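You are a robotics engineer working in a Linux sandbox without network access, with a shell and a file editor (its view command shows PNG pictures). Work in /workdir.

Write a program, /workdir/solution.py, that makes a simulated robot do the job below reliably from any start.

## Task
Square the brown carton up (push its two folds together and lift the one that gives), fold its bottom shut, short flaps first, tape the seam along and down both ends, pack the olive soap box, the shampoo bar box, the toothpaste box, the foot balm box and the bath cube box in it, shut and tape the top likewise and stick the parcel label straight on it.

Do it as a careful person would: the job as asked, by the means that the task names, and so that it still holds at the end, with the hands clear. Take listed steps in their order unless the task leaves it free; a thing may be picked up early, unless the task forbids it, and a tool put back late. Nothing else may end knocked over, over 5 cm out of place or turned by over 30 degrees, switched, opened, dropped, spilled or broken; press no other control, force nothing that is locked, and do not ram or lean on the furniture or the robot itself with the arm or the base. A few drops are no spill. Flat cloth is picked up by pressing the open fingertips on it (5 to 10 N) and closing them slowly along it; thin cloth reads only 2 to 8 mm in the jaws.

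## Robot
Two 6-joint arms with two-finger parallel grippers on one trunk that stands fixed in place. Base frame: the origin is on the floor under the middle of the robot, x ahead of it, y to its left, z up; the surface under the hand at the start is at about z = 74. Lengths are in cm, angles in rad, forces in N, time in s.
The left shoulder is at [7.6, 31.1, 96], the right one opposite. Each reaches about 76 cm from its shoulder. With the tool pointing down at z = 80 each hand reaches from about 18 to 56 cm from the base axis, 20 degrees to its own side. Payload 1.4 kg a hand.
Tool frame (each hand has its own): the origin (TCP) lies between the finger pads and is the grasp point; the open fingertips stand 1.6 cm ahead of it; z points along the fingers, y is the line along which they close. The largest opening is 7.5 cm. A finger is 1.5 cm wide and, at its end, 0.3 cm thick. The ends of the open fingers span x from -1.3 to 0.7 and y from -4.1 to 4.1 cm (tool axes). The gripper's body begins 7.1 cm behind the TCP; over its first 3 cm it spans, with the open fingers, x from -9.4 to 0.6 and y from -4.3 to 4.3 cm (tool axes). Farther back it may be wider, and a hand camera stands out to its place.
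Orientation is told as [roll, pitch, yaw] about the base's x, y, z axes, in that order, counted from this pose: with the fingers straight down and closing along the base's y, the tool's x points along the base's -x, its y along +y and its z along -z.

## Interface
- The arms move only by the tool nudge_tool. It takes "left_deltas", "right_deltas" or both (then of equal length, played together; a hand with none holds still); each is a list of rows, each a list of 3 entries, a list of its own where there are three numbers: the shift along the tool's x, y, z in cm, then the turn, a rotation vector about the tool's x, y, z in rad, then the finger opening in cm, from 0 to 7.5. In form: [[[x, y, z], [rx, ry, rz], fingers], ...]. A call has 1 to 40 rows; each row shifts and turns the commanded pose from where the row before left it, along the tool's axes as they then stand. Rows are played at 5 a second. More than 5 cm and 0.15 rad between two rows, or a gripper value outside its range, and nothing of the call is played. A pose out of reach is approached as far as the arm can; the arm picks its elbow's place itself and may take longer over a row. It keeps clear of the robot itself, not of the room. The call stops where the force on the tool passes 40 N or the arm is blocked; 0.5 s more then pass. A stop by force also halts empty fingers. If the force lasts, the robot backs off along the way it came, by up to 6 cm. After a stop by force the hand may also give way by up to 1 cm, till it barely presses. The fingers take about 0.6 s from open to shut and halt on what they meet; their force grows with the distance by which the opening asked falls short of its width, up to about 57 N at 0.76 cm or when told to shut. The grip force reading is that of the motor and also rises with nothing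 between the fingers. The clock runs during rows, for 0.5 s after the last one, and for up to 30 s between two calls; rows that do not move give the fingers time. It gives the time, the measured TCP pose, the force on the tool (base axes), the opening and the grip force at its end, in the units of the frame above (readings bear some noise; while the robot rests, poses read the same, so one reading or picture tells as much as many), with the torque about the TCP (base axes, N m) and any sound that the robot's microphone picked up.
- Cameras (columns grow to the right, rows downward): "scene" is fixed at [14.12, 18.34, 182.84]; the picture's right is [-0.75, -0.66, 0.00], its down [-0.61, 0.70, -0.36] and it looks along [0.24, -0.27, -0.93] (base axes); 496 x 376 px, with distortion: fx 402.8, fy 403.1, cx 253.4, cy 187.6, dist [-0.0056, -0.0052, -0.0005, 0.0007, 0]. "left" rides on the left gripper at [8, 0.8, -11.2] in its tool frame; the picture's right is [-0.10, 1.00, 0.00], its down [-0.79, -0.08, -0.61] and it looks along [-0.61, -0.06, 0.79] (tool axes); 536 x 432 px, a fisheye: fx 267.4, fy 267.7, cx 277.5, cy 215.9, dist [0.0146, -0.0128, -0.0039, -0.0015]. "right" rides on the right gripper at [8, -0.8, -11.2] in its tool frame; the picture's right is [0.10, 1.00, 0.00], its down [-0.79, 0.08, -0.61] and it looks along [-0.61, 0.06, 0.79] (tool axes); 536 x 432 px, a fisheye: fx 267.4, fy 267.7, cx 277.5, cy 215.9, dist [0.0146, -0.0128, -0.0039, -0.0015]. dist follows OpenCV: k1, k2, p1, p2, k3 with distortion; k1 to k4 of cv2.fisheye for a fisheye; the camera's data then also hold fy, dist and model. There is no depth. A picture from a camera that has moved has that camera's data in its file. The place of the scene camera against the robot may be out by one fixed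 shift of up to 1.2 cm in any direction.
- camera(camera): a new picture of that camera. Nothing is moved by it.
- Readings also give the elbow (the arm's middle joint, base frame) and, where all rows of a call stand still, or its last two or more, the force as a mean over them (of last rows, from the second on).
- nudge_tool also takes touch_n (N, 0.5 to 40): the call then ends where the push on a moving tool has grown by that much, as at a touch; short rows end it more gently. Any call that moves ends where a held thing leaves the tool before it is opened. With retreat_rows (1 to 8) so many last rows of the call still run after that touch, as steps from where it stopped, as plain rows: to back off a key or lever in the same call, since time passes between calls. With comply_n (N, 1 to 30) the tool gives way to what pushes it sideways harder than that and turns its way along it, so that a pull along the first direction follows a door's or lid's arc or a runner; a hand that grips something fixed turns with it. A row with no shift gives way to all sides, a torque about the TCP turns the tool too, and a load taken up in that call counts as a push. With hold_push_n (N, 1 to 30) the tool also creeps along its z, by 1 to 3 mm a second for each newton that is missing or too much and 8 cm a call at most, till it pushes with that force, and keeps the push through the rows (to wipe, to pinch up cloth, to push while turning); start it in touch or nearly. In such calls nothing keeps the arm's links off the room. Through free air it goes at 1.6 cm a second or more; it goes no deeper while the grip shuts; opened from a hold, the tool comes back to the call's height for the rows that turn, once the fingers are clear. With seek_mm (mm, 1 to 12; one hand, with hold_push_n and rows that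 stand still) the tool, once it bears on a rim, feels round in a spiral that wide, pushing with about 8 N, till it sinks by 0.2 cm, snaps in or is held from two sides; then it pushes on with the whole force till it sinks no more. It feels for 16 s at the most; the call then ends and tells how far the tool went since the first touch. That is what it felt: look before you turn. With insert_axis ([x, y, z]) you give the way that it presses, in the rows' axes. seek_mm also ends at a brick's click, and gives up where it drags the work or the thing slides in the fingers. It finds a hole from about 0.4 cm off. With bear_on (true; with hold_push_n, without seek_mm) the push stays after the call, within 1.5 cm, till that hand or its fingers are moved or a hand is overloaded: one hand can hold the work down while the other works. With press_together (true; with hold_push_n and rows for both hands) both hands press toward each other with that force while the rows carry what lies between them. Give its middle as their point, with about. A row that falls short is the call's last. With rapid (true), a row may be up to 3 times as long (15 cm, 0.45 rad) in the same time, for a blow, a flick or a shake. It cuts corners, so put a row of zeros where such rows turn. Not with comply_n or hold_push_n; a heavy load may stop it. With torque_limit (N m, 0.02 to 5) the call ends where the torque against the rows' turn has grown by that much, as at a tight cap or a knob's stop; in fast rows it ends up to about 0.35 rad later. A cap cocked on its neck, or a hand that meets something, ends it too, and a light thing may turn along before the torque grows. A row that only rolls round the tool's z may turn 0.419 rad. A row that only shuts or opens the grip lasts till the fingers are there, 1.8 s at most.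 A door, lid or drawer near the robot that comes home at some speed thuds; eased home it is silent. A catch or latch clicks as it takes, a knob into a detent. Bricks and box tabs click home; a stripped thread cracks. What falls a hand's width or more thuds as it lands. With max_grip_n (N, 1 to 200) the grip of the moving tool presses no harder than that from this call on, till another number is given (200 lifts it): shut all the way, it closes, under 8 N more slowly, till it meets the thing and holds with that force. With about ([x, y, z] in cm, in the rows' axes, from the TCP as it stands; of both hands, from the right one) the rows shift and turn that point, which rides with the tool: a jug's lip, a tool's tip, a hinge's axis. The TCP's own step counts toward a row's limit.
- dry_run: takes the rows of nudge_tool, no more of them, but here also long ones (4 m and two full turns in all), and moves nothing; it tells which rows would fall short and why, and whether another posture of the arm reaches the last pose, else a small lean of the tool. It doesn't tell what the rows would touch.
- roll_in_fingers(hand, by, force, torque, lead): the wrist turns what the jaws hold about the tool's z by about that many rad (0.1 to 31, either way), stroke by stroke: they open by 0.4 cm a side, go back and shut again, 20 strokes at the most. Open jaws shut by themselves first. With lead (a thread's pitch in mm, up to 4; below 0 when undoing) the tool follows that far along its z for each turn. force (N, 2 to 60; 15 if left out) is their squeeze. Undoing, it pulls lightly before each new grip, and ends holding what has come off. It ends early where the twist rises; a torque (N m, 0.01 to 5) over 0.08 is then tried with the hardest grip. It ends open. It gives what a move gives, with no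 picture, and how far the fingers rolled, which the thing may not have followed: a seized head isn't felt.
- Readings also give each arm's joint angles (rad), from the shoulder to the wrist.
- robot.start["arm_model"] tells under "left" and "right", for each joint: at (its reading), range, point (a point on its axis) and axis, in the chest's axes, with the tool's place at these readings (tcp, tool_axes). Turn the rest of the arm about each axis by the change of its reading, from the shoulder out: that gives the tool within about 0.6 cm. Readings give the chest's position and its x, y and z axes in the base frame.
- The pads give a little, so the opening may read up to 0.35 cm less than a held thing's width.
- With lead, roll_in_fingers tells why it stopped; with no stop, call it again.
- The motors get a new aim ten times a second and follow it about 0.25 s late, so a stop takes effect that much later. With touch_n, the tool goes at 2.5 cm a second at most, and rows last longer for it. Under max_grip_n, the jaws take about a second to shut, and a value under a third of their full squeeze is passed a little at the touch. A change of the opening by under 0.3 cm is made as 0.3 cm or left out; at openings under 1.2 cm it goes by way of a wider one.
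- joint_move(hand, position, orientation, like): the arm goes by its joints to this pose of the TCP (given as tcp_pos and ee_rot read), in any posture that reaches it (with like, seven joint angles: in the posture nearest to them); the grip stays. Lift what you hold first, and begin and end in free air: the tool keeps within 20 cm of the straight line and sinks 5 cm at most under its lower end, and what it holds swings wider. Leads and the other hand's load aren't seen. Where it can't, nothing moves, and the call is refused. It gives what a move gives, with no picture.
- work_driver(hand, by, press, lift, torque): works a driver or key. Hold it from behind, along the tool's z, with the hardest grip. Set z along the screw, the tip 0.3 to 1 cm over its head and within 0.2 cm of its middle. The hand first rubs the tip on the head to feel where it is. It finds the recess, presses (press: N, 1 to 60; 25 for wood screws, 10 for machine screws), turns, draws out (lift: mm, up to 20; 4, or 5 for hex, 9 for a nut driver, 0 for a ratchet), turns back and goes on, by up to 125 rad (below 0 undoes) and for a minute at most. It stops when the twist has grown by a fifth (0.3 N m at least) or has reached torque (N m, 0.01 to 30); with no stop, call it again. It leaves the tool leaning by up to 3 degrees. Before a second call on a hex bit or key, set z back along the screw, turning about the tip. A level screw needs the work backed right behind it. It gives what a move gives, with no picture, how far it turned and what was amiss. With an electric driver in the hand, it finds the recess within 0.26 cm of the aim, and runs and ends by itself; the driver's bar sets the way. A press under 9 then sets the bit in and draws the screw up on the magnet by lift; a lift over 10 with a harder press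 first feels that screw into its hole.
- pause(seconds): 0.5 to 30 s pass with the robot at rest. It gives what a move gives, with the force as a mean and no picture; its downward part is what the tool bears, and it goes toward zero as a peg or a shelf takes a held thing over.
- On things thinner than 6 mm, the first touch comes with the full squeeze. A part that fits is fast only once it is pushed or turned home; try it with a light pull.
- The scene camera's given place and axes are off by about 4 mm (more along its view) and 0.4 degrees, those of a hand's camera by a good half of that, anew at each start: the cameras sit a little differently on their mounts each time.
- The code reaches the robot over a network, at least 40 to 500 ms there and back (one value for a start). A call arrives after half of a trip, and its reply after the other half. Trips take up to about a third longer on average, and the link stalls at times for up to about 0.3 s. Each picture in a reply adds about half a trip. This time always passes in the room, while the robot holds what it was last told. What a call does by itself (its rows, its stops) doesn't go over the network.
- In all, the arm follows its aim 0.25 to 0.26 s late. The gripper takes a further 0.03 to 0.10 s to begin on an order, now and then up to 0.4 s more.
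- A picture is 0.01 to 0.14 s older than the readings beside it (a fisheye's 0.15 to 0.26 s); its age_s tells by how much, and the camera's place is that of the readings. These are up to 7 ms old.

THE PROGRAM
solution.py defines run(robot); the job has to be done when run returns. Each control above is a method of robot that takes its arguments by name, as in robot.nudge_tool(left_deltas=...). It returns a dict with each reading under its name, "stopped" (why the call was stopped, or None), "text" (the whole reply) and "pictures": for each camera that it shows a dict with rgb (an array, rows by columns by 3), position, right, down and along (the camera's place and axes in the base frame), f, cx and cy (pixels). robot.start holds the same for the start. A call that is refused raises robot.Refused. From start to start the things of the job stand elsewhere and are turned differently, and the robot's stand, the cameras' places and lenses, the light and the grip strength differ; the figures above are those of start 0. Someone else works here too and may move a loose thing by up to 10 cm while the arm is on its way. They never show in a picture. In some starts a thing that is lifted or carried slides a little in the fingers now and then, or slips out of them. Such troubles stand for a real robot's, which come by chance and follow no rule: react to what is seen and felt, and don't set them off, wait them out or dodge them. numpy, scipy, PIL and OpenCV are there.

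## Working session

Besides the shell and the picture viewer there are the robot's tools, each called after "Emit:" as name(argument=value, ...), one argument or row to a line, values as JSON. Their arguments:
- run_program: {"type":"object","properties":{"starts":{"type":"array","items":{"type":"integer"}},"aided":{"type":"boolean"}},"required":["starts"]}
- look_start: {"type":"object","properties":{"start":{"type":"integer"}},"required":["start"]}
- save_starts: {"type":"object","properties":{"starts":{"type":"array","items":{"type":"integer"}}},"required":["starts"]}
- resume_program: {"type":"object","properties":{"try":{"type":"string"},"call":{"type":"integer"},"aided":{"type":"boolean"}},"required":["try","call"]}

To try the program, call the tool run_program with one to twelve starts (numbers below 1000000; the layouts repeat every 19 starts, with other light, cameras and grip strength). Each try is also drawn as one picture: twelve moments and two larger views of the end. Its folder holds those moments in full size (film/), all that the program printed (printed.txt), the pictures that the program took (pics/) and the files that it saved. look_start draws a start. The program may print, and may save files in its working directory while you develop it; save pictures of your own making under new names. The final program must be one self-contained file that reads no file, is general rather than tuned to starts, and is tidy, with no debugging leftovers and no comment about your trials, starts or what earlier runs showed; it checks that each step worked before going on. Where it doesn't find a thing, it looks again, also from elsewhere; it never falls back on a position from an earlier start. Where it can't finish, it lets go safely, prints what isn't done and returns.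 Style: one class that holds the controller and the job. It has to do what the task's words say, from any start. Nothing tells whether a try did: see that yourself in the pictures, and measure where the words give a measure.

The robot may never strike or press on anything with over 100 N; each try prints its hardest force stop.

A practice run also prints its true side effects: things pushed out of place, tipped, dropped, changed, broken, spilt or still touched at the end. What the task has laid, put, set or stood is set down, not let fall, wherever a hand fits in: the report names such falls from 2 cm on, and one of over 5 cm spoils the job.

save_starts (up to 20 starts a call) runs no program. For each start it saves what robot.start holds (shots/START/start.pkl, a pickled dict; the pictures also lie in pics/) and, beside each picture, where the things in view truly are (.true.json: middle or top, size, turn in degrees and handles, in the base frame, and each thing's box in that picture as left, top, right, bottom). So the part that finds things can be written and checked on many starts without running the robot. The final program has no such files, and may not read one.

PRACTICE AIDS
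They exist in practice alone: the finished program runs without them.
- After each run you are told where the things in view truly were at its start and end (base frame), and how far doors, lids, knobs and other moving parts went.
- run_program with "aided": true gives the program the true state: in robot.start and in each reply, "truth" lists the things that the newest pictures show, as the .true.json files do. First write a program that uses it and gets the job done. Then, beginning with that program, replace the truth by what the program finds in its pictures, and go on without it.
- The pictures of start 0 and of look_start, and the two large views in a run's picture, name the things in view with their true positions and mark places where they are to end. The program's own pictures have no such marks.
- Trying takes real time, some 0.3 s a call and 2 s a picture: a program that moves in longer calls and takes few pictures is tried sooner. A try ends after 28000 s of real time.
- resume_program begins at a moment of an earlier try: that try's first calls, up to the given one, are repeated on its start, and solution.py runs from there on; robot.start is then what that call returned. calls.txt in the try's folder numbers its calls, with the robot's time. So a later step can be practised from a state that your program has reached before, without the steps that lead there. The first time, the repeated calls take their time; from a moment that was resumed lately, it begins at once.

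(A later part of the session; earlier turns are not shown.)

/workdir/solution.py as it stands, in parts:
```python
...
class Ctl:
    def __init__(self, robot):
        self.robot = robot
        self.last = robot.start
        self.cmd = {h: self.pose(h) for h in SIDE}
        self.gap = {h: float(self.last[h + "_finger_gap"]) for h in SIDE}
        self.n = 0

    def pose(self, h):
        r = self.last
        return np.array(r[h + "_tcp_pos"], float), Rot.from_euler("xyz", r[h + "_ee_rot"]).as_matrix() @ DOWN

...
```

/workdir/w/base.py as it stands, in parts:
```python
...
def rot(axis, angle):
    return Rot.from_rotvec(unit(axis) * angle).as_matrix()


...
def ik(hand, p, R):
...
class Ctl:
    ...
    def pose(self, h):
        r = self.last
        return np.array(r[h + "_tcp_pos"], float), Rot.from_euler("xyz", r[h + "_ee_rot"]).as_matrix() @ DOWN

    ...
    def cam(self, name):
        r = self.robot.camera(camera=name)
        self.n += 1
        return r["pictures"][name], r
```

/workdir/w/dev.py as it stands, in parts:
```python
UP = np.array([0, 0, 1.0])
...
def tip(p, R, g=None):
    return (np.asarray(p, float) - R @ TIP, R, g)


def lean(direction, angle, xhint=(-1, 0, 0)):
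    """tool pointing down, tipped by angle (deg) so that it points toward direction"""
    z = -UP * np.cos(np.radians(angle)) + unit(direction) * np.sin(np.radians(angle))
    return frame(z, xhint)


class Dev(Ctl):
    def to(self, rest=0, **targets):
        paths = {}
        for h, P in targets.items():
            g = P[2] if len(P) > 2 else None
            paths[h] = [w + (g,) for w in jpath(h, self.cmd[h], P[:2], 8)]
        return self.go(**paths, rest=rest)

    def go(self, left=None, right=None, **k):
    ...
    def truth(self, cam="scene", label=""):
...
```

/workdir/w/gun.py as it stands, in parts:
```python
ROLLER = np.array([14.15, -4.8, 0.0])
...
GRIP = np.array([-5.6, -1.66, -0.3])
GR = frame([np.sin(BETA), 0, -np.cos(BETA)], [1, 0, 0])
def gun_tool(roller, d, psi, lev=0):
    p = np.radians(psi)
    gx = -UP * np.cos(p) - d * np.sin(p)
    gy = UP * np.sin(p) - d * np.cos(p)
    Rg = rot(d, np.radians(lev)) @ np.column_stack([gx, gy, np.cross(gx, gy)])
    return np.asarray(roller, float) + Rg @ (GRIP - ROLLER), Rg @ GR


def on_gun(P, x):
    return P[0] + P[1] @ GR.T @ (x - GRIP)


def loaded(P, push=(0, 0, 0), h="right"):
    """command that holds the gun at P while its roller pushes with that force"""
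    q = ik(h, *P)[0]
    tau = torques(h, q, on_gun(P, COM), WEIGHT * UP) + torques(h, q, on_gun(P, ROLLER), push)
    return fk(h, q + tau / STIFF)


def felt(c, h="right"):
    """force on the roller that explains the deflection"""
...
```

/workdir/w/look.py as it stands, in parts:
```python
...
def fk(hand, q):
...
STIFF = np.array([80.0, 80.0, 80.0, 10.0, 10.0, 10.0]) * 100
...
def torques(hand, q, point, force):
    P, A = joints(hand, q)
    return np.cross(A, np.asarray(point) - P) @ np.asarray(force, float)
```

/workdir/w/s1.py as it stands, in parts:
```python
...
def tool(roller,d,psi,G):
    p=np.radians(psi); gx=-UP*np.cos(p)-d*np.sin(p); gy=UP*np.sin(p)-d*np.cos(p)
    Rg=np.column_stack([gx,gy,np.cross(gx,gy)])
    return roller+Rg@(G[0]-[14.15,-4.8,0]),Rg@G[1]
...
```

View /workdir/w/m.png

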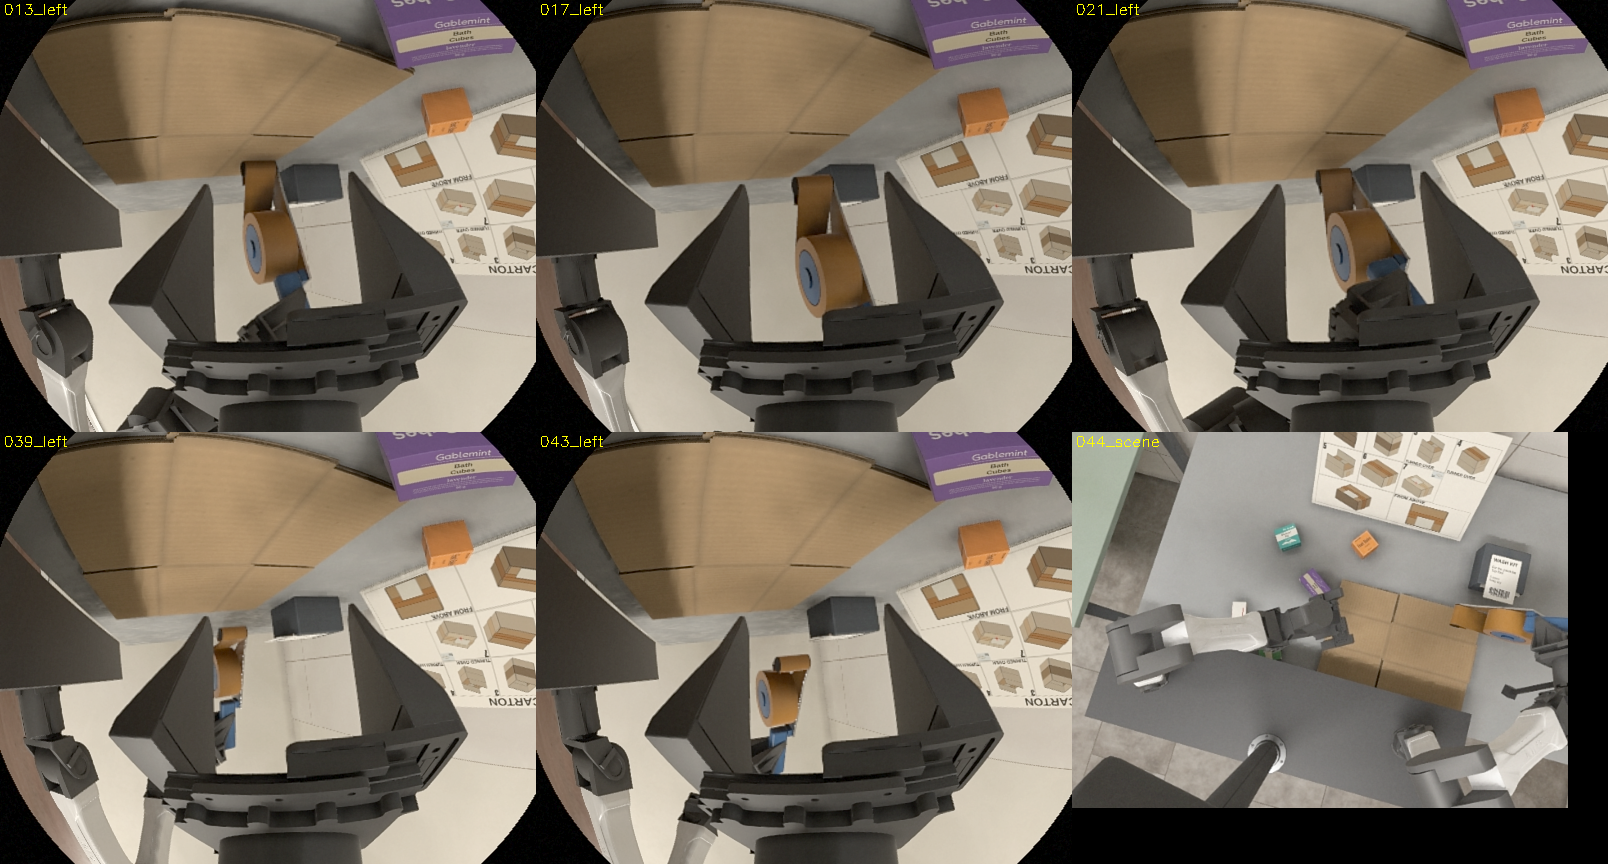

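```bash
cd /workdir; cat > w/e9.py <<'E'

def run(robot):
    c = Dev(robot)
    G = np.array([31.9, -58.6, 76.9]); Rg = rot(UP, np.radians(16))
    p, R = G + rot(UP, np.radians(10)) @ GRIP, Rg @ GR
    RL = lean([0.3, -0.9, 0], 50, [-0.3, 0.9, 0])
    c.to(right=(p + 12 * UP, R, 6.0), left=tip([32, 12, 86], RL, 7.5))
    c.go(right=(p, R), step=2)
    c.go(right=(None, None, 0.0), rest=4, step=1)
    c.go(right=loaded((p + 12 * UP, R)), step=2, rest=3)
    T = c.truth()
    d = np.array([0, 1.0, 0])
    A = np.array([37.5, -34, 76.3])
    def put(r, psi, push=(0, 0, 0), pic=False, step=1, rest=3):
        P = gun_tool(r, d, psi, 3.5)
        c.go(right=loaded(P, push), step=step, rest=rest, say=False)
        f, tau = felt(c)
        M = c.pose("right")
        g = [t for t in c.last["truth"] if "gun" in t["name"]]
        print(c.n, "roller", np.round(on_gun(M, ROLLER) - A, 1), "want", np.round(r - A, 1), psi, "f", np.round(f, 1), g and (g[0]["tilt"], g[0]["foot_top_z"][0]), [l for l in c.last["text"].split("\n") if "_" not in l and "chest" not in l and "allow" not in l])
        if pic:
            c.cam("left")
    c.to(right=loaded(gun_tool(A + 14 * UP, d, 30)), rest=3)
    for psi, A in ((55, [37.5, -34, 76.3]), (20, [29, -17, 76.0]), (-15, [37.5, -34, 76.3]), (-45, [30, -41, 76.3])):
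        A = np.array(A)
        put(A + 4 * UP, psi, step=2)
        put(A, psi, -8 * UP, rest=10, pic=True)
        put(A + 4 * d, psi, -8 * UP, step=0.5)
        put(A + 4 * UP + 5 * d, psi, pic=True)
        c.truth()
E
cat w/base.py w/look.py w/dev.py w/gun.py w/e9.py > solution.py
```

```text
(no output)
```

Emit:
run_program(
  starts=[18],
  aided=true,
)

```text
start 18: the program ran to its end; ended at 78 s after 34 calls; force stops 0; side effects: tape gun is still touched; picture: runs/012_start18/film.png
truly, at the start (base frame, cm): brown carton middle [29.0, -17.0, 74.2], turned -90.0 degrees; olive soap box middle [19.8, 8.0, 75.5], turned 22.0 degrees; brown carton inside top [24.5, -17.0, 82.3], turned -90.0 degrees; shampoo bar box middle [48.9, 11.4, 75.5], turned -55.0 degrees; toothpaste box middle [22.4, 17.0, 75.5], turned 14.0 degrees; foot balm box middle [52.3, -9.2, 75.8], turned -37.0 degrees; bath cube box middle [38.0, 0.4, 75.6], turned 54.0 degrees; parcel label middle [51.0, -45.0, 81.5], turned -90.0 degrees; brown carton back wall middle [29.0, -33.0, 75.1], turned to 178.0 degrees (shut 90.0, open 0.0); brown carton back top flap middle [38.1, -33.0, 75.1], turned to 0.0 degrees (shut 90.0, open 0.0); brown carton left wall middle [29.0, -13.5, 74.8], turned to 2.0 degrees (shut 90.0, open 0.0); brown carton front top flap middle [38.1, -17.0, 74.2], turned to 0.0 degrees (shut 90.0, open 0.0); brown carton left top flap middle [37.7, -13.5, 74.8], turned to 0.0 degrees (shut 90.0, open 0.0); brown carton back bottom flap middle [19.9, -33.0, 75.1], turned to 0.0 degrees (shut 90.0, open 0.0); brown carton front bottom flap middle [19.9, -17.0, 74.2], turned to 0.0 degrees (shut 90.0, open 0.0); brown carton left bottom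 flap middle [20.3, -13.5, 74.8], turned to 0.0 degrees (shut 90.0, open 0.0)
truly, at the end (base frame, cm): brown carton middle [29.0, -17.0, 74.2], turned -90.0 degrees; olive soap box middle [19.8, 8.0, 75.5], turned 22.0 degrees; brown carton inside top [24.5, -17.0, 82.3], turned -90.0 degrees; shampoo bar box middle [48.9, 11.4, 75.5], turned -55.0 degrees; toothpaste box middle [22.4, 17.0, 75.5], turned 14.0 degrees; foot balm box middle [52.3, -9.2, 75.8], turned -37.0 degrees; bath cube box middle [38.0, 0.4, 75.6], turned 54.0 degrees; parcel label middle [51.0, -45.0, 81.5], turned -90.0 degrees; blue tape gun middle [30.6, -49.8, 86.9], turned 88.0 degrees; brown carton right wall middle [29.0, -36.5, 74.5], turned to 2.0 degrees (shut 90.0, open 0.0); brown carton back wall middle [29.0, -33.0, 75.1], turned to 178.0 degrees (shut 90.0, open 0.0); brown carton back top flap middle [38.1, -33.0, 75.1], turned to 0.4 degrees (shut 90.0, open 0.0); brown carton back bottom flap middle [19.9, -33.0, 75.1], turned to 0.0 degrees (shut 90.0, open 0.0); label feeder middle [53.6, -45.0, 77.7], turned -90.0 degrees; brown carton left wall middle [29.0, -13.5, 74.8], turned to 2.0 degrees (shut 90.0, open 0.0); brown carton left top flap middle [37.7, -13.5, 74.8], turned to -0.0 degrees (shut 90.0, open 0.0)
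truly, parts that move: brown carton back wall turns from 90 (shut) to 0 (open) degrees: 178 at the start, 178 to 178 on the way, 178 at the end; brown carton back top flap turns from 90 (shut) to 0 (open) degrees: 0 at the start, 0 to 0.5 on the way, 0.4 at the end; brown carton left wall turns from 90 (shut) to 0 (open) degrees: 2 at the start, 2 to 2 on the way, 2 at the end; brown carton front top flap turns from 90 (shut) to 0 (open) degrees: 0 at the start, 0 to 0 on the way, 0 at the end; brown carton left top flap turns from 90 (shut) to 0 (open) degrees: 0 at the start, 0 to 0 on the way, -0 at the end; brown carton back bottom flap turns from 90 (shut) to 0 (open) degrees: 0 at the start, 0 to 0 on the way, 0 at the end; brown carton front bottom flap turns from 90 (shut) to 0 (open) degrees: 0 at the start, 0 to 0 on the way, 0 at the end; brown carton left bottom flap turns from 90 (shut) to 0 (open) degrees: 0 at the start, 0 to 0 on the way, -0 at the end
[1] l p=(31.5 13.5 86.8) e=(-0.0 0.2 -0.1) re=(0.2 0.1 0.5) F=(4.4 -0.3 -0.2) g=7.5 
[1] r p=(26.9 -61.1 88.7) e=(0.2 0.1 0.1) re=(-0.4 0.2 0.3) F=(0.0 -0.7 0.6) g=6.0 
[2] r p=(26.8 -61.4 76.8) e=(0.1 -0.2 0.2) re=(-0.4 0.2 0.3) F=(-0.8 0.4 1.2) g=6.0 
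[3] r p=(26.7 -61.4 76.8) e=(0.1 -0.2 0.2) re=(-0.2 -0.1 -0.3) F=(0.2 0.2 0.9) g=2.17 
[4] r p=(26.6 -61.4 88.4) e=(-1.2 -0.1 -1.9) re=(-0.2 4.6 -0.1) F=(0.2 -0.4 -5.0) g=2.17 
   T5  bbf=0 btf=0 bw=178 ftf=0 lbf=0 ltf=0 lw=2 ([29.0, -17.0, 74.2], -90.0, 0) ('in', [24.5, -17.0, 82.3], -90.0)
[6] r p=(37.9 -26.9 109.2) e=(-0.4 0.1 -2.7) re=(-0.5 5.6 0.6) F=(1.0 0.6 -3.0) g=2.17 
7 roller [-0.1  0.1  4. ] want [0. 0. 4.] 55 f [-1.4  0.9  0.1] (89, 78.1) []
8 roller [ 1.   1.3 -0.1] want [0. 0. 0.] 55 f [-0.9  1.7  9.1] (90, 74.6) []
10 roller [-0.   3.8  0.2] want [0. 4. 0.] 55 f [-0.7  0.7  9. ] (89, 74.7) []
11 roller [0.2 4.8 3.9] want [0. 5. 4.] 55 f [ 3.1 -1.9 -0.9] (88, 78.0) []
   T13  btf=0 bw=178 fbf=0 ftf=0 lbf=-0 ltf=-0 lw=2 ([29.0, -17.0, 74.2], -90.0, 0) ('in', [24.5, -17.0, 82.3], -90.0)
14 roller [0.2 0.2 4. ] want [0. 0. 4.] 20 f [ 0.6  0.  -0.5] (88, 77.8) []
15 roller [0.4 1.3 0.7] want [0. 0. 0.] 20 f [-2.4  0.5 11.8] (89, 74.8) []
17 roller [0.7 3.4 0.7] want [0. 4. 0.] 20 f [ 0.8 -0.3  9.1] (90, 74.7) []
18 roller [-0.2  5.   4. ] want [0. 5. 4.] 20 f [ 0.1 -0.2 -0.7] (88, 77.6) []
   T20  btf=0 bw=178 fbf=0 ftf=0 lbf=-0 ltf=-0 lw=2 ([29.0, -17.0, 74.2], -90.0, 0) ('in', [24.5, -17.0, 82.3], -90.0)
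21 roller [-0.2  0.   4. ] want [0. 0. 4.] -15 f [-1.4 -0.6  1.3] (90, 76.5) []
22 roller [-0.4 -0.8 -0.4] want [0. 0. 0.] -15 f [-2.5 -1.4  9.5] (90, 72.5) []
24 roller [ 0.4  2.6 -0.3] want [0. 4. 0.] -15 f [ 0.9 -0.4  6.4] (91, 72.7) []
25 roller [0.1 4.8 4. ] want [0. 5. 4.] -15 f [ 0.  -0.2 -0.2] (90, 76.5) []
   T27  bbf=0 btf=0 bw=178 lbf=-0 ltf=-0 lw=2 ([29.0, -17.0, 74.2], -90.0, 0) ('in', [24.5, -17.0, 82.3], -90.0)
28 roller [-0.  -0.   4.1] want [0. 0. 4.] -45 f [-0.3 -0.2  0.1] (91, 71.8) []
29 roller [-0.  -1.5 -0.8] want [0. 0. 0.] -45 f [-2.  -1.8  9.1] (90, 67.6) []
31 roller [ 0.1  2.7 -0.8] want [0. 4. 0.] -45 f [-0.2 -0.8  8. ] (91, 67.6) []
32 roller [-0.2  5.   3.8] want [0. 5. 4.] -45 f [-1.7 -0.  -0.1] (90, 71.6) []
   T34  bbf=0 btf=0 bw=178 lbf=-0 ltf=-0 lw=2 ([29.0, -17.0, 74.2], -90.0, 0) ('in', [24.5, -17.0, 82.3], -90.0)
```

```bash
cd /workdir
cat > w/e10.py <<'E'

def pressed(h, P, point, force):
    q = ik(h, *P[:2])[0]
    return fk(h, q + torques(h, q, point, force) / STIFF) + tuple(P[2:])


def run(robot):
    c = Dev(robot)
    t = [t for t in robot.start["truth"] if t["name"] == "brown carton"][0]
    a = np.radians(t["yaw"])
    u = np.array([np.cos(a), np.sin(a), 0]); v = np.cross(UP, u)
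    o = np.array(t["centre"][:2] + [74.0])
    P = lambda x, y, z: o + x * u + y * v + z * UP
    RL, RR = lean(u, 48, -v), lean(-u, 45, -v)
    g = 3.0
    low = -np.sign(RR[2, 1]) * RR[:, 1] * g / 2
    c.to(left=tip(P(-13.5, 0, 12), RL, 0.0), right=tip(P(29.5, 0, 12) - low, RR, g))
    c.go(left=tip(P(-13.5, 0, -0.2), RL), right=tip(P(29.5, 0, -0.1) - low, RR), step=2)
    c.truth()
    c.go(left=tip(P(-9.5, 0, -0.2), RL), right=tip(P(25.5, 0, -0.1) - low, RR), step=1)
    c.truth(None)
    def at(th, radial, tang=1.0):
        ln = np.interp(th, [0, 90, 150], [45, 45, 15])
        R = lean(-u, ln, -v)
        th = np.radians(th)
        e = u * np.cos(th) + UP * np.sin(th); n = -u * np.sin(th) + UP * np.cos(th)
        k = P(11.5, 0, 0.3) + 16 * e
        return pressed("right", tip(k + R[:, 2] * np.interp(th, [0, 1.57, 2.6], [0.8, 1.2, 0.4]), R), k, -radial * e + tang * n)
    for th in (10, 25, 45, 60, 75, 90):
        c.go(right=at(th, 4), step=1)
        c.truth(None, th)
    c.truth()
    c.go(left=tip(P(-22, 0, 22), RL), step=2)
    for th in (105, 120, 135, 150):
        c.go(right=at(th, 5, 1.5), step=1)
        c.truth(None, th)
    c.truth()
    c.go(right=[at(th, 2, 0) for th in (135, 120, 105, 92)], step=1)
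    c.truth(None)
    c.go(right=tip(P(17, 0, 23), RR), step=1)
    c.truth(label="released")
E
cat w/base.py w/look.py w/dev.py w/gun.py w/e10.py > solution.py
```

```text
(no output)
```

Emit:
run_program(
  starts=[17],
  aided=true,
)

```text
start 17: the program ran to its end; ended at 0 s after 0 calls; force stops 0; side effects: none; picture: runs/013_start17/film.png
truly, at the start (base frame, cm): brown carton middle [44.0, -7.0, 74.2], turned -90.0 degrees; olive soap box middle [37.2, 25.6, 75.5], turned -82.0 degrees; brown carton inside top [39.5, -7.0, 82.3], turned -90.0 degrees; shampoo bar box middle [47.0, 14.9, 75.5], turned 52.0 degrees; toothpaste box middle [51.0, 26.6, 75.5], turned 82.0 degrees; foot balm box middle [61.7, 2.4, 75.8], turned -160.0 degrees; bath cube box middle [64.6, 19.1, 75.6], turned -110.0 degrees; parcel label middle [66.0, -35.0, 81.5], turned -90.0 degrees; brown carton front bottom flap middle [34.9, -7.0, 74.2], turned to 0.0 degrees (shut 90.0, open 0.0); brown carton left bottom flap middle [35.3, -3.5, 74.8], turned to 0.0 degrees (shut 90.0, open 0.0); brown carton back bottom flap middle [34.9, -23.0, 75.1], turned to 0.0 degrees (shut 90.0, open 0.0); brown carton left wall middle [44.0, -3.5, 74.8], turned to 2.0 degrees (shut 90.0, open 0.0); brown carton back wall middle [44.0, -23.0, 75.1], turned to 178.0 degrees (shut 90.0, open 0.0); brown carton front top flap middle [53.1, -7.0, 74.2], turned to 0.0 degrees (shut 90.0, open 0.0); brown carton left top flap middle [52.7, -3.5, 74.8], turned to 0.0 degrees (shut 90.0, open 0.0); brown carton back top flap middle [53.1, -23.0, 75.1], turned to 0.0 degrees (shut 90.0, open 0.0)
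truly, at the end (base frame, cm): brown carton middle [44.0, -7.0, 74.2], turned -90.0 degrees; olive soap box middle [37.2, 25.6, 75.5], turned -82.0 degrees; brown carton inside top [39.5, -7.0, 82.3], turned -90.0 degrees; shampoo bar box middle [47.0, 14.9, 75.5], turned 52.0 degrees; toothpaste box middle [51.0, 26.6, 75.5], turned 82.0 degrees; foot balm box middle [61.7, 2.4, 75.8], turned -160.0 degrees; bath cube box middle [64.6, 19.1, 75.6], turned -110.0 degrees; parcel label middle [66.0, -35.0, 81.5], turned -90.0 degrees; brown carton front bottom flap middle [34.9, -7.0, 74.2], turned to 0.0 degrees (shut 90.0, open 0.0); brown carton left bottom flap middle [35.3, -3.5, 74.8], turned to 0.0 degrees (shut 90.0, open 0.0); brown carton back bottom flap middle [34.9, -23.0, 75.1], turned to 0.0 degrees (shut 90.0, open 0.0); brown carton left wall middle [44.0, -3.5, 74.8], turned to 2.0 degrees (shut 90.0, open 0.0); brown carton back wall middle [44.0, -23.0, 75.1], turned to 178.0 degrees (shut 90.0, open 0.0); brown carton front top flap middle [53.1, -7.0, 74.2], turned to 0.0 degrees (shut 90.0, open 0.0); brown carton left top flap middle [52.7, -3.5, 74.8], turned to 0.0 degrees (shut 90.0, open 0.0); brown carton back top flap middle [53.1, -23.0, 75.1], turned to 0.0 degrees (shut 90.0, open 0.0)
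truly, parts that move: brown carton front bottom flap turns from 90 (shut) to 0 (open) degrees: 0 at the start, 0 to 0 on the way, 0 at the end; brown carton left bottom flap turns from 90 (shut) to 0 (open) degrees: 0 at the start, 0 to 0 on the way, 0 at the end; brown carton back bottom flap turns from 90 (shut) to 0 (open) degrees: 0 at the start, 0 to 0 on the way, 0 at the end; brown carton left wall turns from 90 (shut) to 0 (open) degrees: 2 at the start, 2 to 2 on the way, 2 at the end; brown carton back wall turns from 90 (shut) to 0 (open) degrees: 178 at the start, 178 to 178 on the way, 178 at the end; brown carton front top flap turns from 90 (shut) to 0 (open) degrees: 0 at the start, 0 to 0 on the way, 0 at the end; brown carton left top flap turns from 90 (shut) to 0 (open) degrees: 0 at the start, 0 to 0 on the way, 0 at the end; brown carton back top flap turns from 90 (shut) to 0 (open) degrees: 0 at the start, 0 to 0 on the way, 0 at the end
UNREACHABLE right [ 43.2 -32.6  89.5] [-0.29  0.88  1.08  1.51  0.95 -0.42] 0.02
```

```bash
mkdir -p /workdir/src; cd /workdir/src; cat > a_head.py <<'E'
"""Makes up a flat carton, tapes its bottom, packs five boxes, tapes its top and labels it."""
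import itertools
import re
from collections import namedtuple

import cv2
import numpy as np
from scipy import ndimage
from scipy.optimize import least_squares, minimize
from scipy.spatial.transform import Rotation

# ---- the robot (cm, N, rad; angles whose names end in _deg or that go to `turned` are degrees) ----
UP = np.array([0.0, 0.0, 1.0])
AHEAD = np.array([1.0, 0.0, 0.0])
SIDE = {"left": 1.0, "right": -1.0}
OTHER = {"left": "right", "right": "left"}
TOOL_DOWN = np.diag([-1.0, 1.0, -1.0])
LIMITS = np.array([[-2.58, 3.01], [-1.53, 2.05], [0.04, 3.05], [-1.53, 1.53], [0.04, 3.10], [-2.05, 2.05]])
STIFFNESS = np.array([80.0, 80.0, 80.0, 10.0, 10.0, 10.0]) * 100  # N cm / rad
PARKED = np.array([-1.25, -0.1, 1.5, 1.35, 1.57, 0.0])
TIP = np.array([-0.25, 0.0, 1.6])  # between the fingertips, tool axes
TABLE = 74.0

# A tool pose with the finger opening, and the force that the tool is to put on things at its point `at`.
Aim = namedtuple("Aim", "p R gap push at", defaults=(None,) * 5)
Block = namedtuple("Block", "centre R half")
Load = namedtuple("Load", "balls centre weight")


class Trouble(Exception):
    """A step that could not be done."""


def unit(v):
    v = np.asarray(v, float)
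    return v / np.linalg.norm(v, axis=-1, keepdims=True)


def turned(axis, degrees):
    return Rotation.from_rotvec(unit(axis) * np.radians(degrees)).as_matrix()


def rotvec(R):
    return Rotation.from_matrix(R).as_rotvec()


def heading(degrees):
    return np.array([np.cos(np.radians(degrees)), np.sin(np.radians(degrees)), 0.0])


def bearing(v):
    return float(np.degrees(np.arctan2(v[1], v[0])))


def wrapped(degrees, period=360.0):
    return (degrees + period / 2) % period - period / 2


def frame(z, x):
    """Axes with this z, and x as near the given one as can be."""
    z = unit(z)
    x = unit(np.asarray(x, float) - np.dot(x, z) * z)
    return np.column_stack([x, np.cross(z, x), z])


def leaning(toward, degrees, x):
    """Axes of a tool that points down, but by so many degrees toward a level direction."""
    return frame(unit(toward) * np.sin(np.radians(degrees)) - UP * np.cos(np.radians(degrees)), x)


def fingertip(point, R, gap=None, push=None, at=TIP):
    """The aim that puts the tool's point `at` on `point`."""
    return Aim(np.asarray(point, float) - R @ at, R, gap, push, at)


def dot(a, b):
    return np.sum(a * b, axis=-1)


def inverse_kinematics(hand, p, R):
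    """Joint angles for tool poses, and how far they are from any limit (below zero: out of reach)."""
    s = SIDE[hand]
    x, z = R[..., 0], R[..., 2]
    w = p - 4.4 * x - 16.62 * z - np.array([6.0, 30.0 * s, 96.0])
    swing = np.arctan2(w[..., 1], w[..., 0])
    out = np.stack([np.cos(swing), np.sin(swing), 0 * swing], -1)
    pitch = (np.arctan2(dot(z, out), z[..., 2]) + np.pi / 2) % (2 * np.pi) - np.pi / 2
    r = dot(w, out) - 2.0 - 7.4 * np.sin(pitch)
    h = w[..., 2] - 7.4 * np.cos(pitch)
    upper, fore, crank = 26.4, np.hypot(6.0, 24.5), np.arctan2(6.0, 24.5)
    span = np.hypot(r, h)
    bend = np.arccos(np.clip((span ** 2 - upper ** 2 - fore ** 2) / (2 * upper * fore), -1, 1))
    shoulder = np.arctan2(r, h) - np.arctan2(fore * np.sin(bend), upper + fore * np.cos(bend))
    across = np.cos(pitch)[..., None] * out - np.sin(pitch)[..., None] * UP
    q = np.stack([-s * swing, shoulder, bend + crank, pitch - shoulder - bend - crank,
                  np.arccos(np.clip(-s * dot(z, np.cross(UP, out)), -1, 1)),
                  -s * np.arctan2(dot(np.cross(across, x), z), dot(across, x))], -1)
    margin = np.minimum(q - LIMITS[:, 0], LIMITS[:, 1] - q).min(-1)
    return q, np.minimum(margin, np.minimum((upper + fore - span) / 10, np.sin(q[..., 4]) - 0.12))


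def chain(hand, q):
    """Points and axes of the six joints, and the tool's pose, for joint angles."""
    s = SIDE[hand]
    q = np.asarray(q, float)[..., None]
    swing = -s * q[..., 0, :]
    out = np.concatenate([np.cos(swing), np.sin(swing), 0 * swing], -1)
    side = np.cross(UP, out)

    def along(angle):
        return np.sin(angle) * out + np.cos(angle) * UP

    fore = q[..., 1, :] + q[..., 2, :]
    pitch = fore + q[..., 3, :]
    base = np.array([6.0, 30.0 * s, 96.0]) + 0 * out
    shoulder = base + 2 * out
    elbow = shoulder + 26.4 * along(q[..., 1, :])
    knuckle = elbow + 24.5 * along(fore) - 6 * along(fore + np.pi / 2)
    wrist = knuckle + 7.4 * along(pitch)
    across = along(pitch + np.pi / 2)
    z = -s * np.cos(q[..., 4, :]) * side + np.sin(q[..., 4, :]) * along(pitch)
    x = np.cos(q[..., 5, :]) * across - s * np.sin(q[..., 5, :]) * np.cross(z, across)
    points = np.stack([base, shoulder, elbow, knuckle, wrist, wrist], -2)
    axes = np.stack([-s * UP + 0 * out, side, side, side, -s * across, -s * z], -2)
    return points, axes, wrist + 4.4 * x + 16.62 * z, np.stack([x, np.cross(z, x), z], -1)


def joint_torques(hand, q, point, force):
    points, axes = chain(hand, q)[:2]
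    return np.cross(axes, point - points) @ force


def hand_balls(gap):
    """The gripper with its camera as balls (x, y, z, radius) in tool axes."""
    balls = [(-4.4, 0, z, 3.0) for z in (-11.5, -14.5, -17.5)]
    balls += [(x, y, -8.0, 1.6) for x in (-7.9, -5.6, -3.2, -0.9) for y in (-3.3, -1.1, 1.1, 3.3)]
    balls += [(9.0, 0, -11.7, 2.0), (6.0, 0, -13.0, 1.0), (3.5, 0, -14.2, 1.0), (1.0, 0, -15.4, 1.0)]
    for z, back, thick in ((1.3, -1.1, 0.4), (0.2, -1.9, 0.7), (-1.0, -3.0, 1.0), (-2.4, -4.3, 1.5),
                           (-4.0, -5.9, 2.3), (-5.6, -8.6, 3.0)):
        r = thick / 2
        for x in np.linspace(back + r, 0.6 - r, 2 if z > 0 else 3):
            balls += [(x, side * (gap / 2 + r), z, r) for side in (-1, 1)]
    return np.array(balls)


def arm_balls(hand, q, tool):
    """Centres and radii of balls that cover an arm and what is given in its tool axes."""
    points, axes, p, R = chain(hand, q)
    shoulder, elbow, knuckle, wrist = (points[..., k, :] for k in (1, 2, 3, 4))
    outward = -SIDE[hand] * axes[..., 4, :]
    crank = np.cross(unit(knuckle - elbow), axes[..., 2, :])
    links = [(shoulder + (elbow - shoulder) * t, 4.5) for t in (0.4, 0.6, 0.8, 1.0)]
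    links += [(elbow + (knuckle - elbow) * t + crank * 5 * (1 - t), 4.0) for t in (0.15, 0.35, 0.55, 0.7, 0.85, 1.0)]
    links += [(wrist, 3.7), (wrist - 4.0 * outward, 3.9), (wrist - 7.0 * outward, 3.9)]
    centres = np.concatenate([np.stack([c for c, _ in links], -2),
                              p[..., None, :] + tool[:, :3] @ np.swapaxes(R, -1, -2)], -2)
    return centres, np.concatenate([[r for _, r in links], tool[:, 3]])


def block_distance(block, points):
    beyond = np.abs((points - block.centre) @ block.R) - block.half
    return np.linalg.norm(np.maximum(beyond, 0), axis=-1) + np.minimum(beyond.max(-1), 0)

E
cd /workdir; cat > w/t3.py <<'E'
exec(open('w/base.py').read()+open('w/look.py').read())
old=dict(ik=ik,fk=fk,joints=joints)
exec(open('src/a_head.py').read())
rng=np.random.default_rng(0)
for h in SIDE:
    q=rng.uniform([-1,0,0.5,-1,0.5,-2],[1,1,2,1,2.6,2],(5,6))
    P,A,p,R=chain(h,q)
    for i in range(5):
        a,b=old['fk'](h,q[i]); jp,ja=old['joints'](h,q[i])
        print(np.abs(a-p[i]).max().round(6),np.abs(b-R[i]).max().round(6),np.abs(jp-P[i]).max().round(6),np.abs(ja-A[i]).max().round(6),np.abs(inverse_kinematics(h,p,R)[0][i]-q[i]).max().round(6))
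q=np.array([0,0,1.57,1.57,1.57,0])
for h in SIDE:
  c,r=arm_balls(h,q,hand_balls(0)); print(np.round(c[:14],1).tolist(), len(c))
E
python3 w/t3.py
```

```text
0.0 0.0 0.0 0.0 0.0
0.0 0.0 0.0 0.0 0.0
0.0 0.0 0.0 0.0 0.0
0.0 0.0 0.0 0.0 0.0
0.0 0.0 0.0 0.0 0.0
0.0 0.0 0.0 0.0 0.0
0.0 0.0 0.0 0.0 0.0
0.0 0.0 0.0 0.0 0.0
0.0 0.0 0.0 0.0 0.0
0.0 0.0 0.0 0.0 0.0
[[8.0, 30.0, 106.6], [8.0, 30.0, 111.8], [8.0, 30.0, 117.1], [8.0, 30.0, 122.4], [10.7, 30.0, 127.4], [15.8, 30.0, 127.7], [20.9, 30.0, 127.9], [24.8, 30.0, 128.1], [28.6, 30.0, 128.2], [32.5, 30.0, 128.4], [32.5, 30.0, 121.0], [36.5, 30.0, 121.0], [39.5, 30.0, 121.0], [32.5, 30.0, 115.9]] 68
[[8.0, -30.0, 106.6], [8.0, -30.0, 111.8], [8.0, -30.0, 117.1], [8.0, -30.0, 122.4], [10.7, -30.0, 127.4], [15.8, -30.0, 127.7], [20.9, -30.0, 127.9], [24.8, -30.0, 128.1], [28.6, -30.0, 128.2], [32.5, -30.0, 128.4], [32.5, -30.0, 121.0], [36.5, -30.0, 121.0], [39.5, -30.0, 121.0], [32.5, -30.0, 115.9]] 68
```

```bash
cd /workdir/src; python3 - <<'E'
s=open('a_head.py').read()
s=s.replace("outward = -SIDE[hand] * axes[..., 4, :]","outward = SIDE[hand] * axes[..., 4, :]").replace("(wrist - 4.0 * outward, 3.9), (wrist - 7.0 * outward, 3.9)","(wrist + 4.0 * outward, 3.9), (wrist + 7.0 * outward, 3.9)")
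open('a_head.py','w').write(s)
E
cat > c_motion.py <<'E'

class CartonPacker:
    """The controller of the two arms, and the job."""

    def __init__(self, robot):
        self.robot = robot
        self.last = robot.start
        self.random = np.random.default_rng(1)
        self.held = {hand: None for hand in SIDE}
        self.aim, self.sent = {}, {}
        for hand in SIDE:
            self.take_up(hand, float(self.last[hand + "_finger_gap"]))
        self.blocks = {"robot": [Block(np.array([0.0, 0.0, 80.0]), np.eye(3), np.array([15.0, 40.0, 10.0])),
                                 Block(np.array([-7.0, 0.0, 140.0]), np.eye(3), np.array([5.0, 5.0, 50.0]))]}
        self.start_job()

    # ---------------------------------------------------------------- moving the arms

    def pose(self, hand):
        """The tool's pose as it is read."""
        R = Rotation.from_euler("xyz", self.last[hand + "_ee_rot"]).as_matrix() @ TOOL_DOWN
        return np.array(self.last[hand + "_tcp_pos"], float), R

    def point(self, hand, at=TIP):
        p, R = self.pose(hand)
        return p + R @ at

    def opening(self, hand):
        return float(self.last[hand + "_finger_gap"])

    def take_up(self, hand, gap):
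        """Go on from where the hand stands."""
        self.aim[hand] = Aim(*self.pose(hand), gap, np.zeros(3), TIP)
        self.sent[hand] = self.command(hand, self.aim[hand])

    def command(self, hand, aim):
        """The pose to ask for, so that the soft joints give the aim under its push and the held weight."""
        load = self.held[hand]
        if not load and (aim.push is None or not np.any(aim.push)):
            return aim.p, aim.R
        q = inverse_kinematics(hand, aim.p, aim.R)[0]
        torque = np.zeros(6)
        if aim.push is not None:
            torque += joint_torques(hand, q, aim.p + aim.R @ (TIP if aim.at is None else aim.at), aim.push)
        if load:
            torque += joint_torques(hand, q, aim.p + aim.R @ load.centre, load.weight * UP)
        return chain(hand, q + torque / STIFFNESS)[2:]

    def felt(self, hand, at=TIP):
        """The force that the tool puts on things at its point `at`, from how far the joints have given."""
        p, R = self.pose(hand)
        q = inverse_kinematics(hand, p, R)[0]
        torque = (inverse_kinematics(hand, *self.sent[hand])[0] - q) * STIFFNESS
        load = self.held[hand]
        if load:
            torque -= joint_torques(hand, q, p + R @ load.centre, load.weight * UP)
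        trust = 1 / np.array([50.0, 50.0, 50.0, 8.0, 8.0, 8.0])
        levers = joint_torques(hand, q, p + R @ at, np.eye(3))
        return np.linalg.lstsq(levers * trust[:, None], torque * trust, rcond=None)[0]

    def completed(self, hand, path):
        """The path from the present aim on, with what each aim leaves open filled in."""
        full = [self.aim[hand]]
        for aim in [path] if isinstance(path, Aim) else path:
            before = full[-1]
            full.append(Aim(before.p if aim.p is None else np.asarray(aim.p, float),
                            before.R if aim.R is None else aim.R,
                            before.gap if aim.gap is None else aim.gap,
                            np.zeros(3) if aim.push is None else np.asarray(aim.push, float),
                            before.at if aim.at is None else aim.at))
        return full

    @staticmethod
    def between(a, b, t):
        R = a.R @ Rotation.from_rotvec(rotvec(a.R.T @ b.R) * t).as_matrix()
        point = (1 - t) * (a.p + a.R @ b.at) + t * (b.p + b.R @ b.at)
        return Aim(point - R @ b.at, R, b.gap, (1 - t) * a.push + t * b.push, b.at)

    def move(self, left=None, right=None, step=3.0, turn=0.11, rest=0, **options):
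        """Takes one hand or both through their aims, leg by leg together."""
        paths = {hand: self.completed(hand, path) for hand, path in (("left", left), ("right", right))
                 if path is not None}
        legs = max(len(path) for path in paths.values()) - 1
        counts = np.ones(legs, int)
        for hand, path in paths.items():
            path += [path[-1]] * (legs + 1 - len(path))
            poses = [self.sent[hand]] + [self.command(hand, aim) for aim in path[1:]]
            for k, (a, b) in enumerate(zip(poses, poses[1:])):
                size = max(np.linalg.norm(b[0] - a[0]) / step, np.linalg.norm(rotvec(a[1].T @ b[1])) / turn)
                counts[k] = max(counts[k], int(np.ceil(size - 1e-6)))
        rows = {}
        for hand, path in paths.items():
            aims = [self.between(a, b, (k + 1) / n) for a, b, n in zip(path, path[1:], counts) for k in range(n)]
            rows[hand] = [(aim, self.command(hand, aim)) for aim in aims + [aims[-1]] * rest]
            p, R = (np.array([pose[k] for _, pose in rows[hand]]) for k in (0, 1))
            if inverse_kinematics(hand, p, R)[1].min() < -0.005:
                raise Trouble(f"the {hand} arm does not reach far enough")
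        for first in range(0, int(counts.sum()) + rest, 40):
            if self.play({hand: r[first:first + 40] for hand, r in rows.items()}, options):
                return False
        return True

    def play(self, rows, options):
        """One call of the robot. Tells whether it ended early."""
        deltas = {}
        for hand, steps in rows.items():
            p, R = self.sent[hand]
            deltas[hand + "_deltas"] = []
            for aim, (next_p, next_R) in steps:
                shift, twist = R.T @ (next_p - p), rotvec(R.T @ next_R)
                shift *= min(1.0, 4.95 / max(np.linalg.norm(shift), 1e-9))
                twist *= min(1.0, 0.149 / max(np.linalg.norm(twist), 1e-9))
                deltas[hand + "_deltas"].append([shift.tolist(), twist.tolist(), float(aim.gap)])
                p, R = p + R @ shift, R @ Rotation.from_rotvec(twist).as_matrix()
            self.aim[hand], self.sent[hand] = steps[-1][0], (p, R)
        self.last = self.robot.nudge_tool(**deltas, **options)
        short = "out of reach" in self.last["text"]
        if short or self.last["stopped"]:
            for hand in rows:
                self.take_up(hand, self.aim[hand].gap)
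        if short:
            raise Trouble("a move fell short: " + re.search(r".*out of reach.*", self.last["text"]).group())
        return bool(self.last["stopped"])

    def wait(self, seconds):
        self.last = self.robot.pause(seconds=seconds)

    def fingers(self, hand, gap, rest=3, **options):
        self.move(**{hand: self.aim[hand]._replace(gap=gap)}, rest=rest, **options)

    def shifted(self, hand, by, gap=None):
        """The present aim, shifted and without its push."""
        return Aim(self.aim[hand].p + by, self.aim[hand].R, gap)

    # ---------------------------------------------------------------- keeping clear of things

    def tool_balls(self, hand, gap=None):
        load = self.held[hand]
        if load:
            return np.vstack([hand_balls(self.opening(hand)), load.balls])
        return hand_balls(self.aim[hand].gap if gap is None else gap)

    def joints(self, hand):
        return inverse_kinematics(hand, self.aim[hand].p, self.aim[hand].R)[0]

    def arms_apart(self, hand, q, other_q, gap=None):
        mine, my_radii = arm_balls(hand, q, self.tool_balls(hand, gap))
        its, its_radii = arm_balls(OTHER[hand], other_q, self.tool_balls(OTHER[hand]))
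        squares = (dot(mine, mine)[..., :, None] + dot(its, its)[..., None, :]
                   - 2 * mine @ np.swapaxes(its, -1, -2))
        return (np.sqrt(np.maximum(squares, 0)) - my_radii[:, None] - its_radii).min((-1, -2)) - 1.5

    def clearance(self, hand, q, gap=None, ignore=()):
        """The least distance of the arm at these joint angles from the table, the things and the robot."""
        centres, radii = arm_balls(hand, q, self.tool_balls(hand, gap))
        distance = np.full(centres.shape[:-1], 99.0) if "table" in ignore else centres[..., 2] - TABLE
        for name, blocks in self.blocks.items():
            if name not in ignore:
                for block in blocks:
                    distance = np.minimum(distance, block_distance(block, centres))
        least = (distance - radii).min(-1)
        own = np.linalg.norm(centres[..., 13:, None, :] - centres[..., None, :8, :], axis=-1)
        least = np.minimum(least, (own - radii[13:, None] - radii[:8]).min((-1, -2)) + 1.0)
        if "arm" not in ignore:
            least = np.minimum(least, self.arms_apart(hand, q, self.joints(OTHER[hand]), gap))
        return least

    def rate(self, hand, aims, ignore=(), gap=None):
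        """How well the arm reaches all these aims (rad), and how clear it keeps there (cm)."""
        p, R = np.array([aim.p for aim in aims]), np.array([aim.R for aim in aims])
        q, reach = inverse_kinematics(hand, p, R)
        reach = reach.min()
        if len(q) > 1 and np.abs(np.diff(q[:, 3:], axis=0)).max() > 2.0:
            reach = -1.0
        if reach < 0.02:
            return reach, -99.0
        if any(aim.push is not None for aim in aims):
            poses = [self.command(hand, aim) for aim in aims]
            reach = min(reach, inverse_kinematics(hand, *(np.array(x) for x in zip(*poses)))[1].min())
        return reach, self.clearance(hand, q, aims[0].gap if gap is None else gap, ignore).min()

    def choose(self, hand, options, ignore=(), need=0.3, enough=2.5, what="its work"):
        """Of options (cost, aims, ...), the one that is best reached and keeps clear."""
        best, best_score = None, -np.inf
        for option in sorted(options, key=lambda o: o[0]):
            if -option[0] <= best_score:
                break
            reach, clear = self.rate(hand, option[1], ignore)
            score = -option[0] - 4 * max(0.2 - reach, 0) - 0.5 * max(enough - clear, 0)
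            if reach > 0.03 and clear >= need and score > best_score:
                best, best_score = option, score
        if best is None:
            raise Trouble(f"the {hand} hand has no way to {what}")
        return best

    def route(self, hand, goal, gap, ignore):
        """Joint angles of a free way from where the arm is to the goal."""
        start = self.joints(hand)
        at_ends = self.clearance(hand, np.array([start, goal]), gap, ignore)

        def line(a, b):
            return np.linspace(a, b, int(np.abs(b - a).max() / 0.04) + 2)

        def free(a, b):
            q = line(a, b)
            off = np.abs(q[:, None] - np.array([start, goal])).max(-1)
            need = np.minimum(3.0, (at_ends - 0.3 + 4 * off).min(-1))
            return bool(np.all(self.clearance(hand, q, gap, ignore) >= need))

        if free(start, goal):
            return line(start, goal)
        low = np.maximum(LIMITS[:, 0] + 0.05, [-1.6, -0.9, 0.3, -9, 0.3, -9])
        high = np.minimum(LIMITS[:, 1] - 0.05, [1.3, 1.2, 2.4, 9, 2.8, 9])
        trees = [[(start, None)], [(goal, None)]]
        for k in range(1500):
            tree, facing = trees[k % 2], trees[1 - k % 2]
            target = self.random.uniform(low, high)
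            if k % 4 < 2:
                near = tree[self.random.integers(len(tree))][0]
                target = np.clip(near + self.random.normal([0, -0.25, -0.1, 0.1, 0, 0], 0.25), low, high)
            parent = min(tree, key=lambda node: np.linalg.norm(node[0] - target))
            q = parent[0] + (target - parent[0]) * min(1.0, 0.7 / np.linalg.norm(target - parent[0]))
            if not free(parent[0], q):
                continue
            tree.append((q, parent))
            across = min(facing, key=lambda node: np.linalg.norm(node[0] - q))
            if free(q, across[0]):
                halves = []
                for node in (tree[-1], across)[::1 if k % 2 == 0 else -1]:
                    halves.append([])
                    while node:
                        halves[-1].append(node[0])
                        node = node[1]
                way = np.vstack([line(a, b)[:-1] for a, b in itertools.pairwise(halves[0][::-1] + halves[1])] + [goal])
                for _ in range(30):
                    a, b = sorted(self.random.integers(len(way), size=2))
                    if b > a + 2 and free(way[a], way[b]):
                        way = np.vstack([way[:a], line(way[a], way[b]), way[b + 1:]])
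                return way
        raise Trouble(f"the {hand} arm finds no free way")

    def paced(self, hand, way, count=None):
        """So many joint angles along a way that the tool goes evenly, a row each."""
        p, R = chain(hand, way)[2:]
        turns = np.linalg.norm(rotvec(np.swapaxes(R[:-1], 1, 2) @ R[1:]), axis=1)
        sizes = np.maximum.reduce([np.linalg.norm(np.diff(p, axis=0), axis=1) / 3.8, turns / 0.125,
                                   np.abs(np.diff(way, axis=0)).max(1) / 0.2])
        gone = np.concatenate([[0], np.cumsum(sizes + 1e-6)])
        marks = np.linspace(0, gone[-1], (count or int(gone[-1]) + 1) + 1)[1:]
        return np.column_stack([np.interp(marks, gone, angles) for angles in way.T])

    def travel(self, left=None, right=None, ignore=(), rest=0):
        """Takes one hand or both through free air to their aims."""
        aims = {hand: self.completed(hand, aim)[-1] for hand, aim in (("left", left), ("right", right))
                if aim is not None}
        goals = {}
        for hand, aim in aims.items():
            goals[hand], reach = inverse_kinematics(hand, aim.p, aim.R)
            if reach < 0:
                raise Trouble(f"the {hand} arm does not reach far enough")
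        gaps = {hand: max(aim.gap, self.aim[hand].gap) for hand, aim in aims.items()}
        both = len(aims) == 2
        ways = {hand: self.route(hand, goals[hand], gaps[hand], tuple(ignore) + ("arm",) * both) for hand in aims}
        count = max(len(self.paced(hand, way)) for hand, way in ways.items())
        ways = {hand: self.paced(hand, way, count) for hand, way in ways.items()}
        if both:
            apart = self.arms_apart("left", ways["left"], ways["right"])
            if apart.min() < min(3.0, apart[0] - 0.3, apart[-1] - 0.3):
                order = sorted(aims, key=lambda h: -self.arms_apart(h, goals[h], self.joints(OTHER[h])))
                for hand in order:
                    self.travel(**{hand: aims[hand]}, ignore=ignore, rest=rest)
                return
        paths = {hand: [Aim(p, R, aims[hand].gap, None, np.zeros(3)) for p, R in zip(*chain(hand, way)[2:])]
                 for hand, way in ways.items()}
        if not self.move(**paths, step=4.9, turn=0.148, rest=rest):
            raise Trouble("an arm met something on its way")

    def park(self, *hands):
        self.travel(**{hand: Aim(*chain(hand, PARKED)[2:]) for hand in hands or SIDE})
E
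cat > dev.py <<'E'

# ---------------------------------------------------------------- development only
import base64, pickle, traceback, zlib


def F(v, n=1):
    return "(" + " ".join(f"{x:.{n}f}" for x in np.ravel(v)) + ")"


class Counting:
    def __init__(self, robot, n):
        self.robot, self.n, self.start, self.Refused = robot, n, robot.start, robot.Refused
        self.truth = robot.start.get("truth")

    def __getattr__(self, name):
        def call(**k):
            r = getattr(self.robot, name)(**k)
            self.n += 1
            self.truth = r.get("truth")
            return r
        return call


class Dev(CartonPacker):
    T = None

    def say(self, hand, label="", at=TIP):
        p, R = self.pose(hand)
        a = self.aim[hand]
        print(f"[{self.robot.n}] {label} {hand[0]} at={F(p + R @ at)} e={F(p + R @ at - a.p - a.R @ at)} f={F(self.felt(hand, at))} g={self.opening(hand)} {self.last['stopped'] or ''}")

    def truth(self, label="", cam=None, quiet=False):
        if cam:
            self.robot.camera(camera=cam)
        if self.robot.truth is None:
            return {}
        T = {t["name"].replace("brown carton ", ""): t for t in self.robot.truth}
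        self.T = dict(self.T or {}, **T)
        s = " ".join("".join(w[0] for w in k.split()) + f"={t['now']:.0f}" for k, t in sorted(T.items()) if "now" in t)
        c = T.get("brown carton")
        if not quiet:
            print(f"  T{self.robot.n}", label, s, (c["centre"], c["yaw"], c["tilt"]) if c else "")
        return T

    def mark(self, name):
        state = {k: v for k, v in self.__dict__.items() if k not in ("robot", "last")}
        plain = lambda o: (type(o).__name__, [plain(x) for x in o]) if hasattr(o, "_fields") else ("dict", {k: plain(v) for k, v in o.items()}) if isinstance(o, dict) else (type(o).__name__, [plain(x) for x in o]) if isinstance(o, (list, tuple)) else ("raw", o)
        with open(f"state_{name}.pkl", "wb") as f:
            pickle.dump((self.robot.n, name, plain(state), {k: v for k, v in self.last.items() if k not in ("pictures", "truth")}), f)
        print(f"== {name} call {self.robot.n} t={self.last['time_s']:.0f}")


def revive(x):
    kind, v = x
    if kind == "raw":
        return v
    if kind == "dict":
        return {k: revive(w) for k, w in v.items()}
    items = [revive(w) for w in v]
    return items if kind == "list" else tuple(items) if kind == "tuple" else globals()[kind](*items)


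def make(robot, cls):
    if STATE:
        n, name, state, last = pickle.loads(zlib.decompress(base64.b64decode(STATE)))
        c = cls.__new__(cls)
        c.robot, c.last = Counting(robot, n), last
        c.__dict__.update(revive(state))
        return c, name
    return cls(Counting(robot, 0)), None
E
cat > /workdir/build.py <<'E'
"""usage: build.py extra.py [state.pkl]   (dev build)  |  build.py final"""
import sys, glob, base64, zlib, pickle
parts = sorted(glob.glob('/workdir/src/[a-y]_*.py'))
s = "".join(open(p).read() for p in parts)
if sys.argv[1] == 'final':
    s += open('/workdir/src/z_run.py').read()
else:
    st = ''
    if len(sys.argv) > 2:
        raw = open(sys.argv[2], 'rb').read()
        st = base64.b64encode(zlib.compress(raw)).decode()
        print('resume at call', pickle.loads(raw)[:2])
    s += open('/workdir/src/dev.py').read() + f"\nSTATE = '{st}'\n" + open(sys.argv[1]).read()
compile(s, 'solution.py', 'exec')
open('/workdir/solution.py', 'w').write(s)
E
python3 --version
```

```text
Python 3.13.15
```

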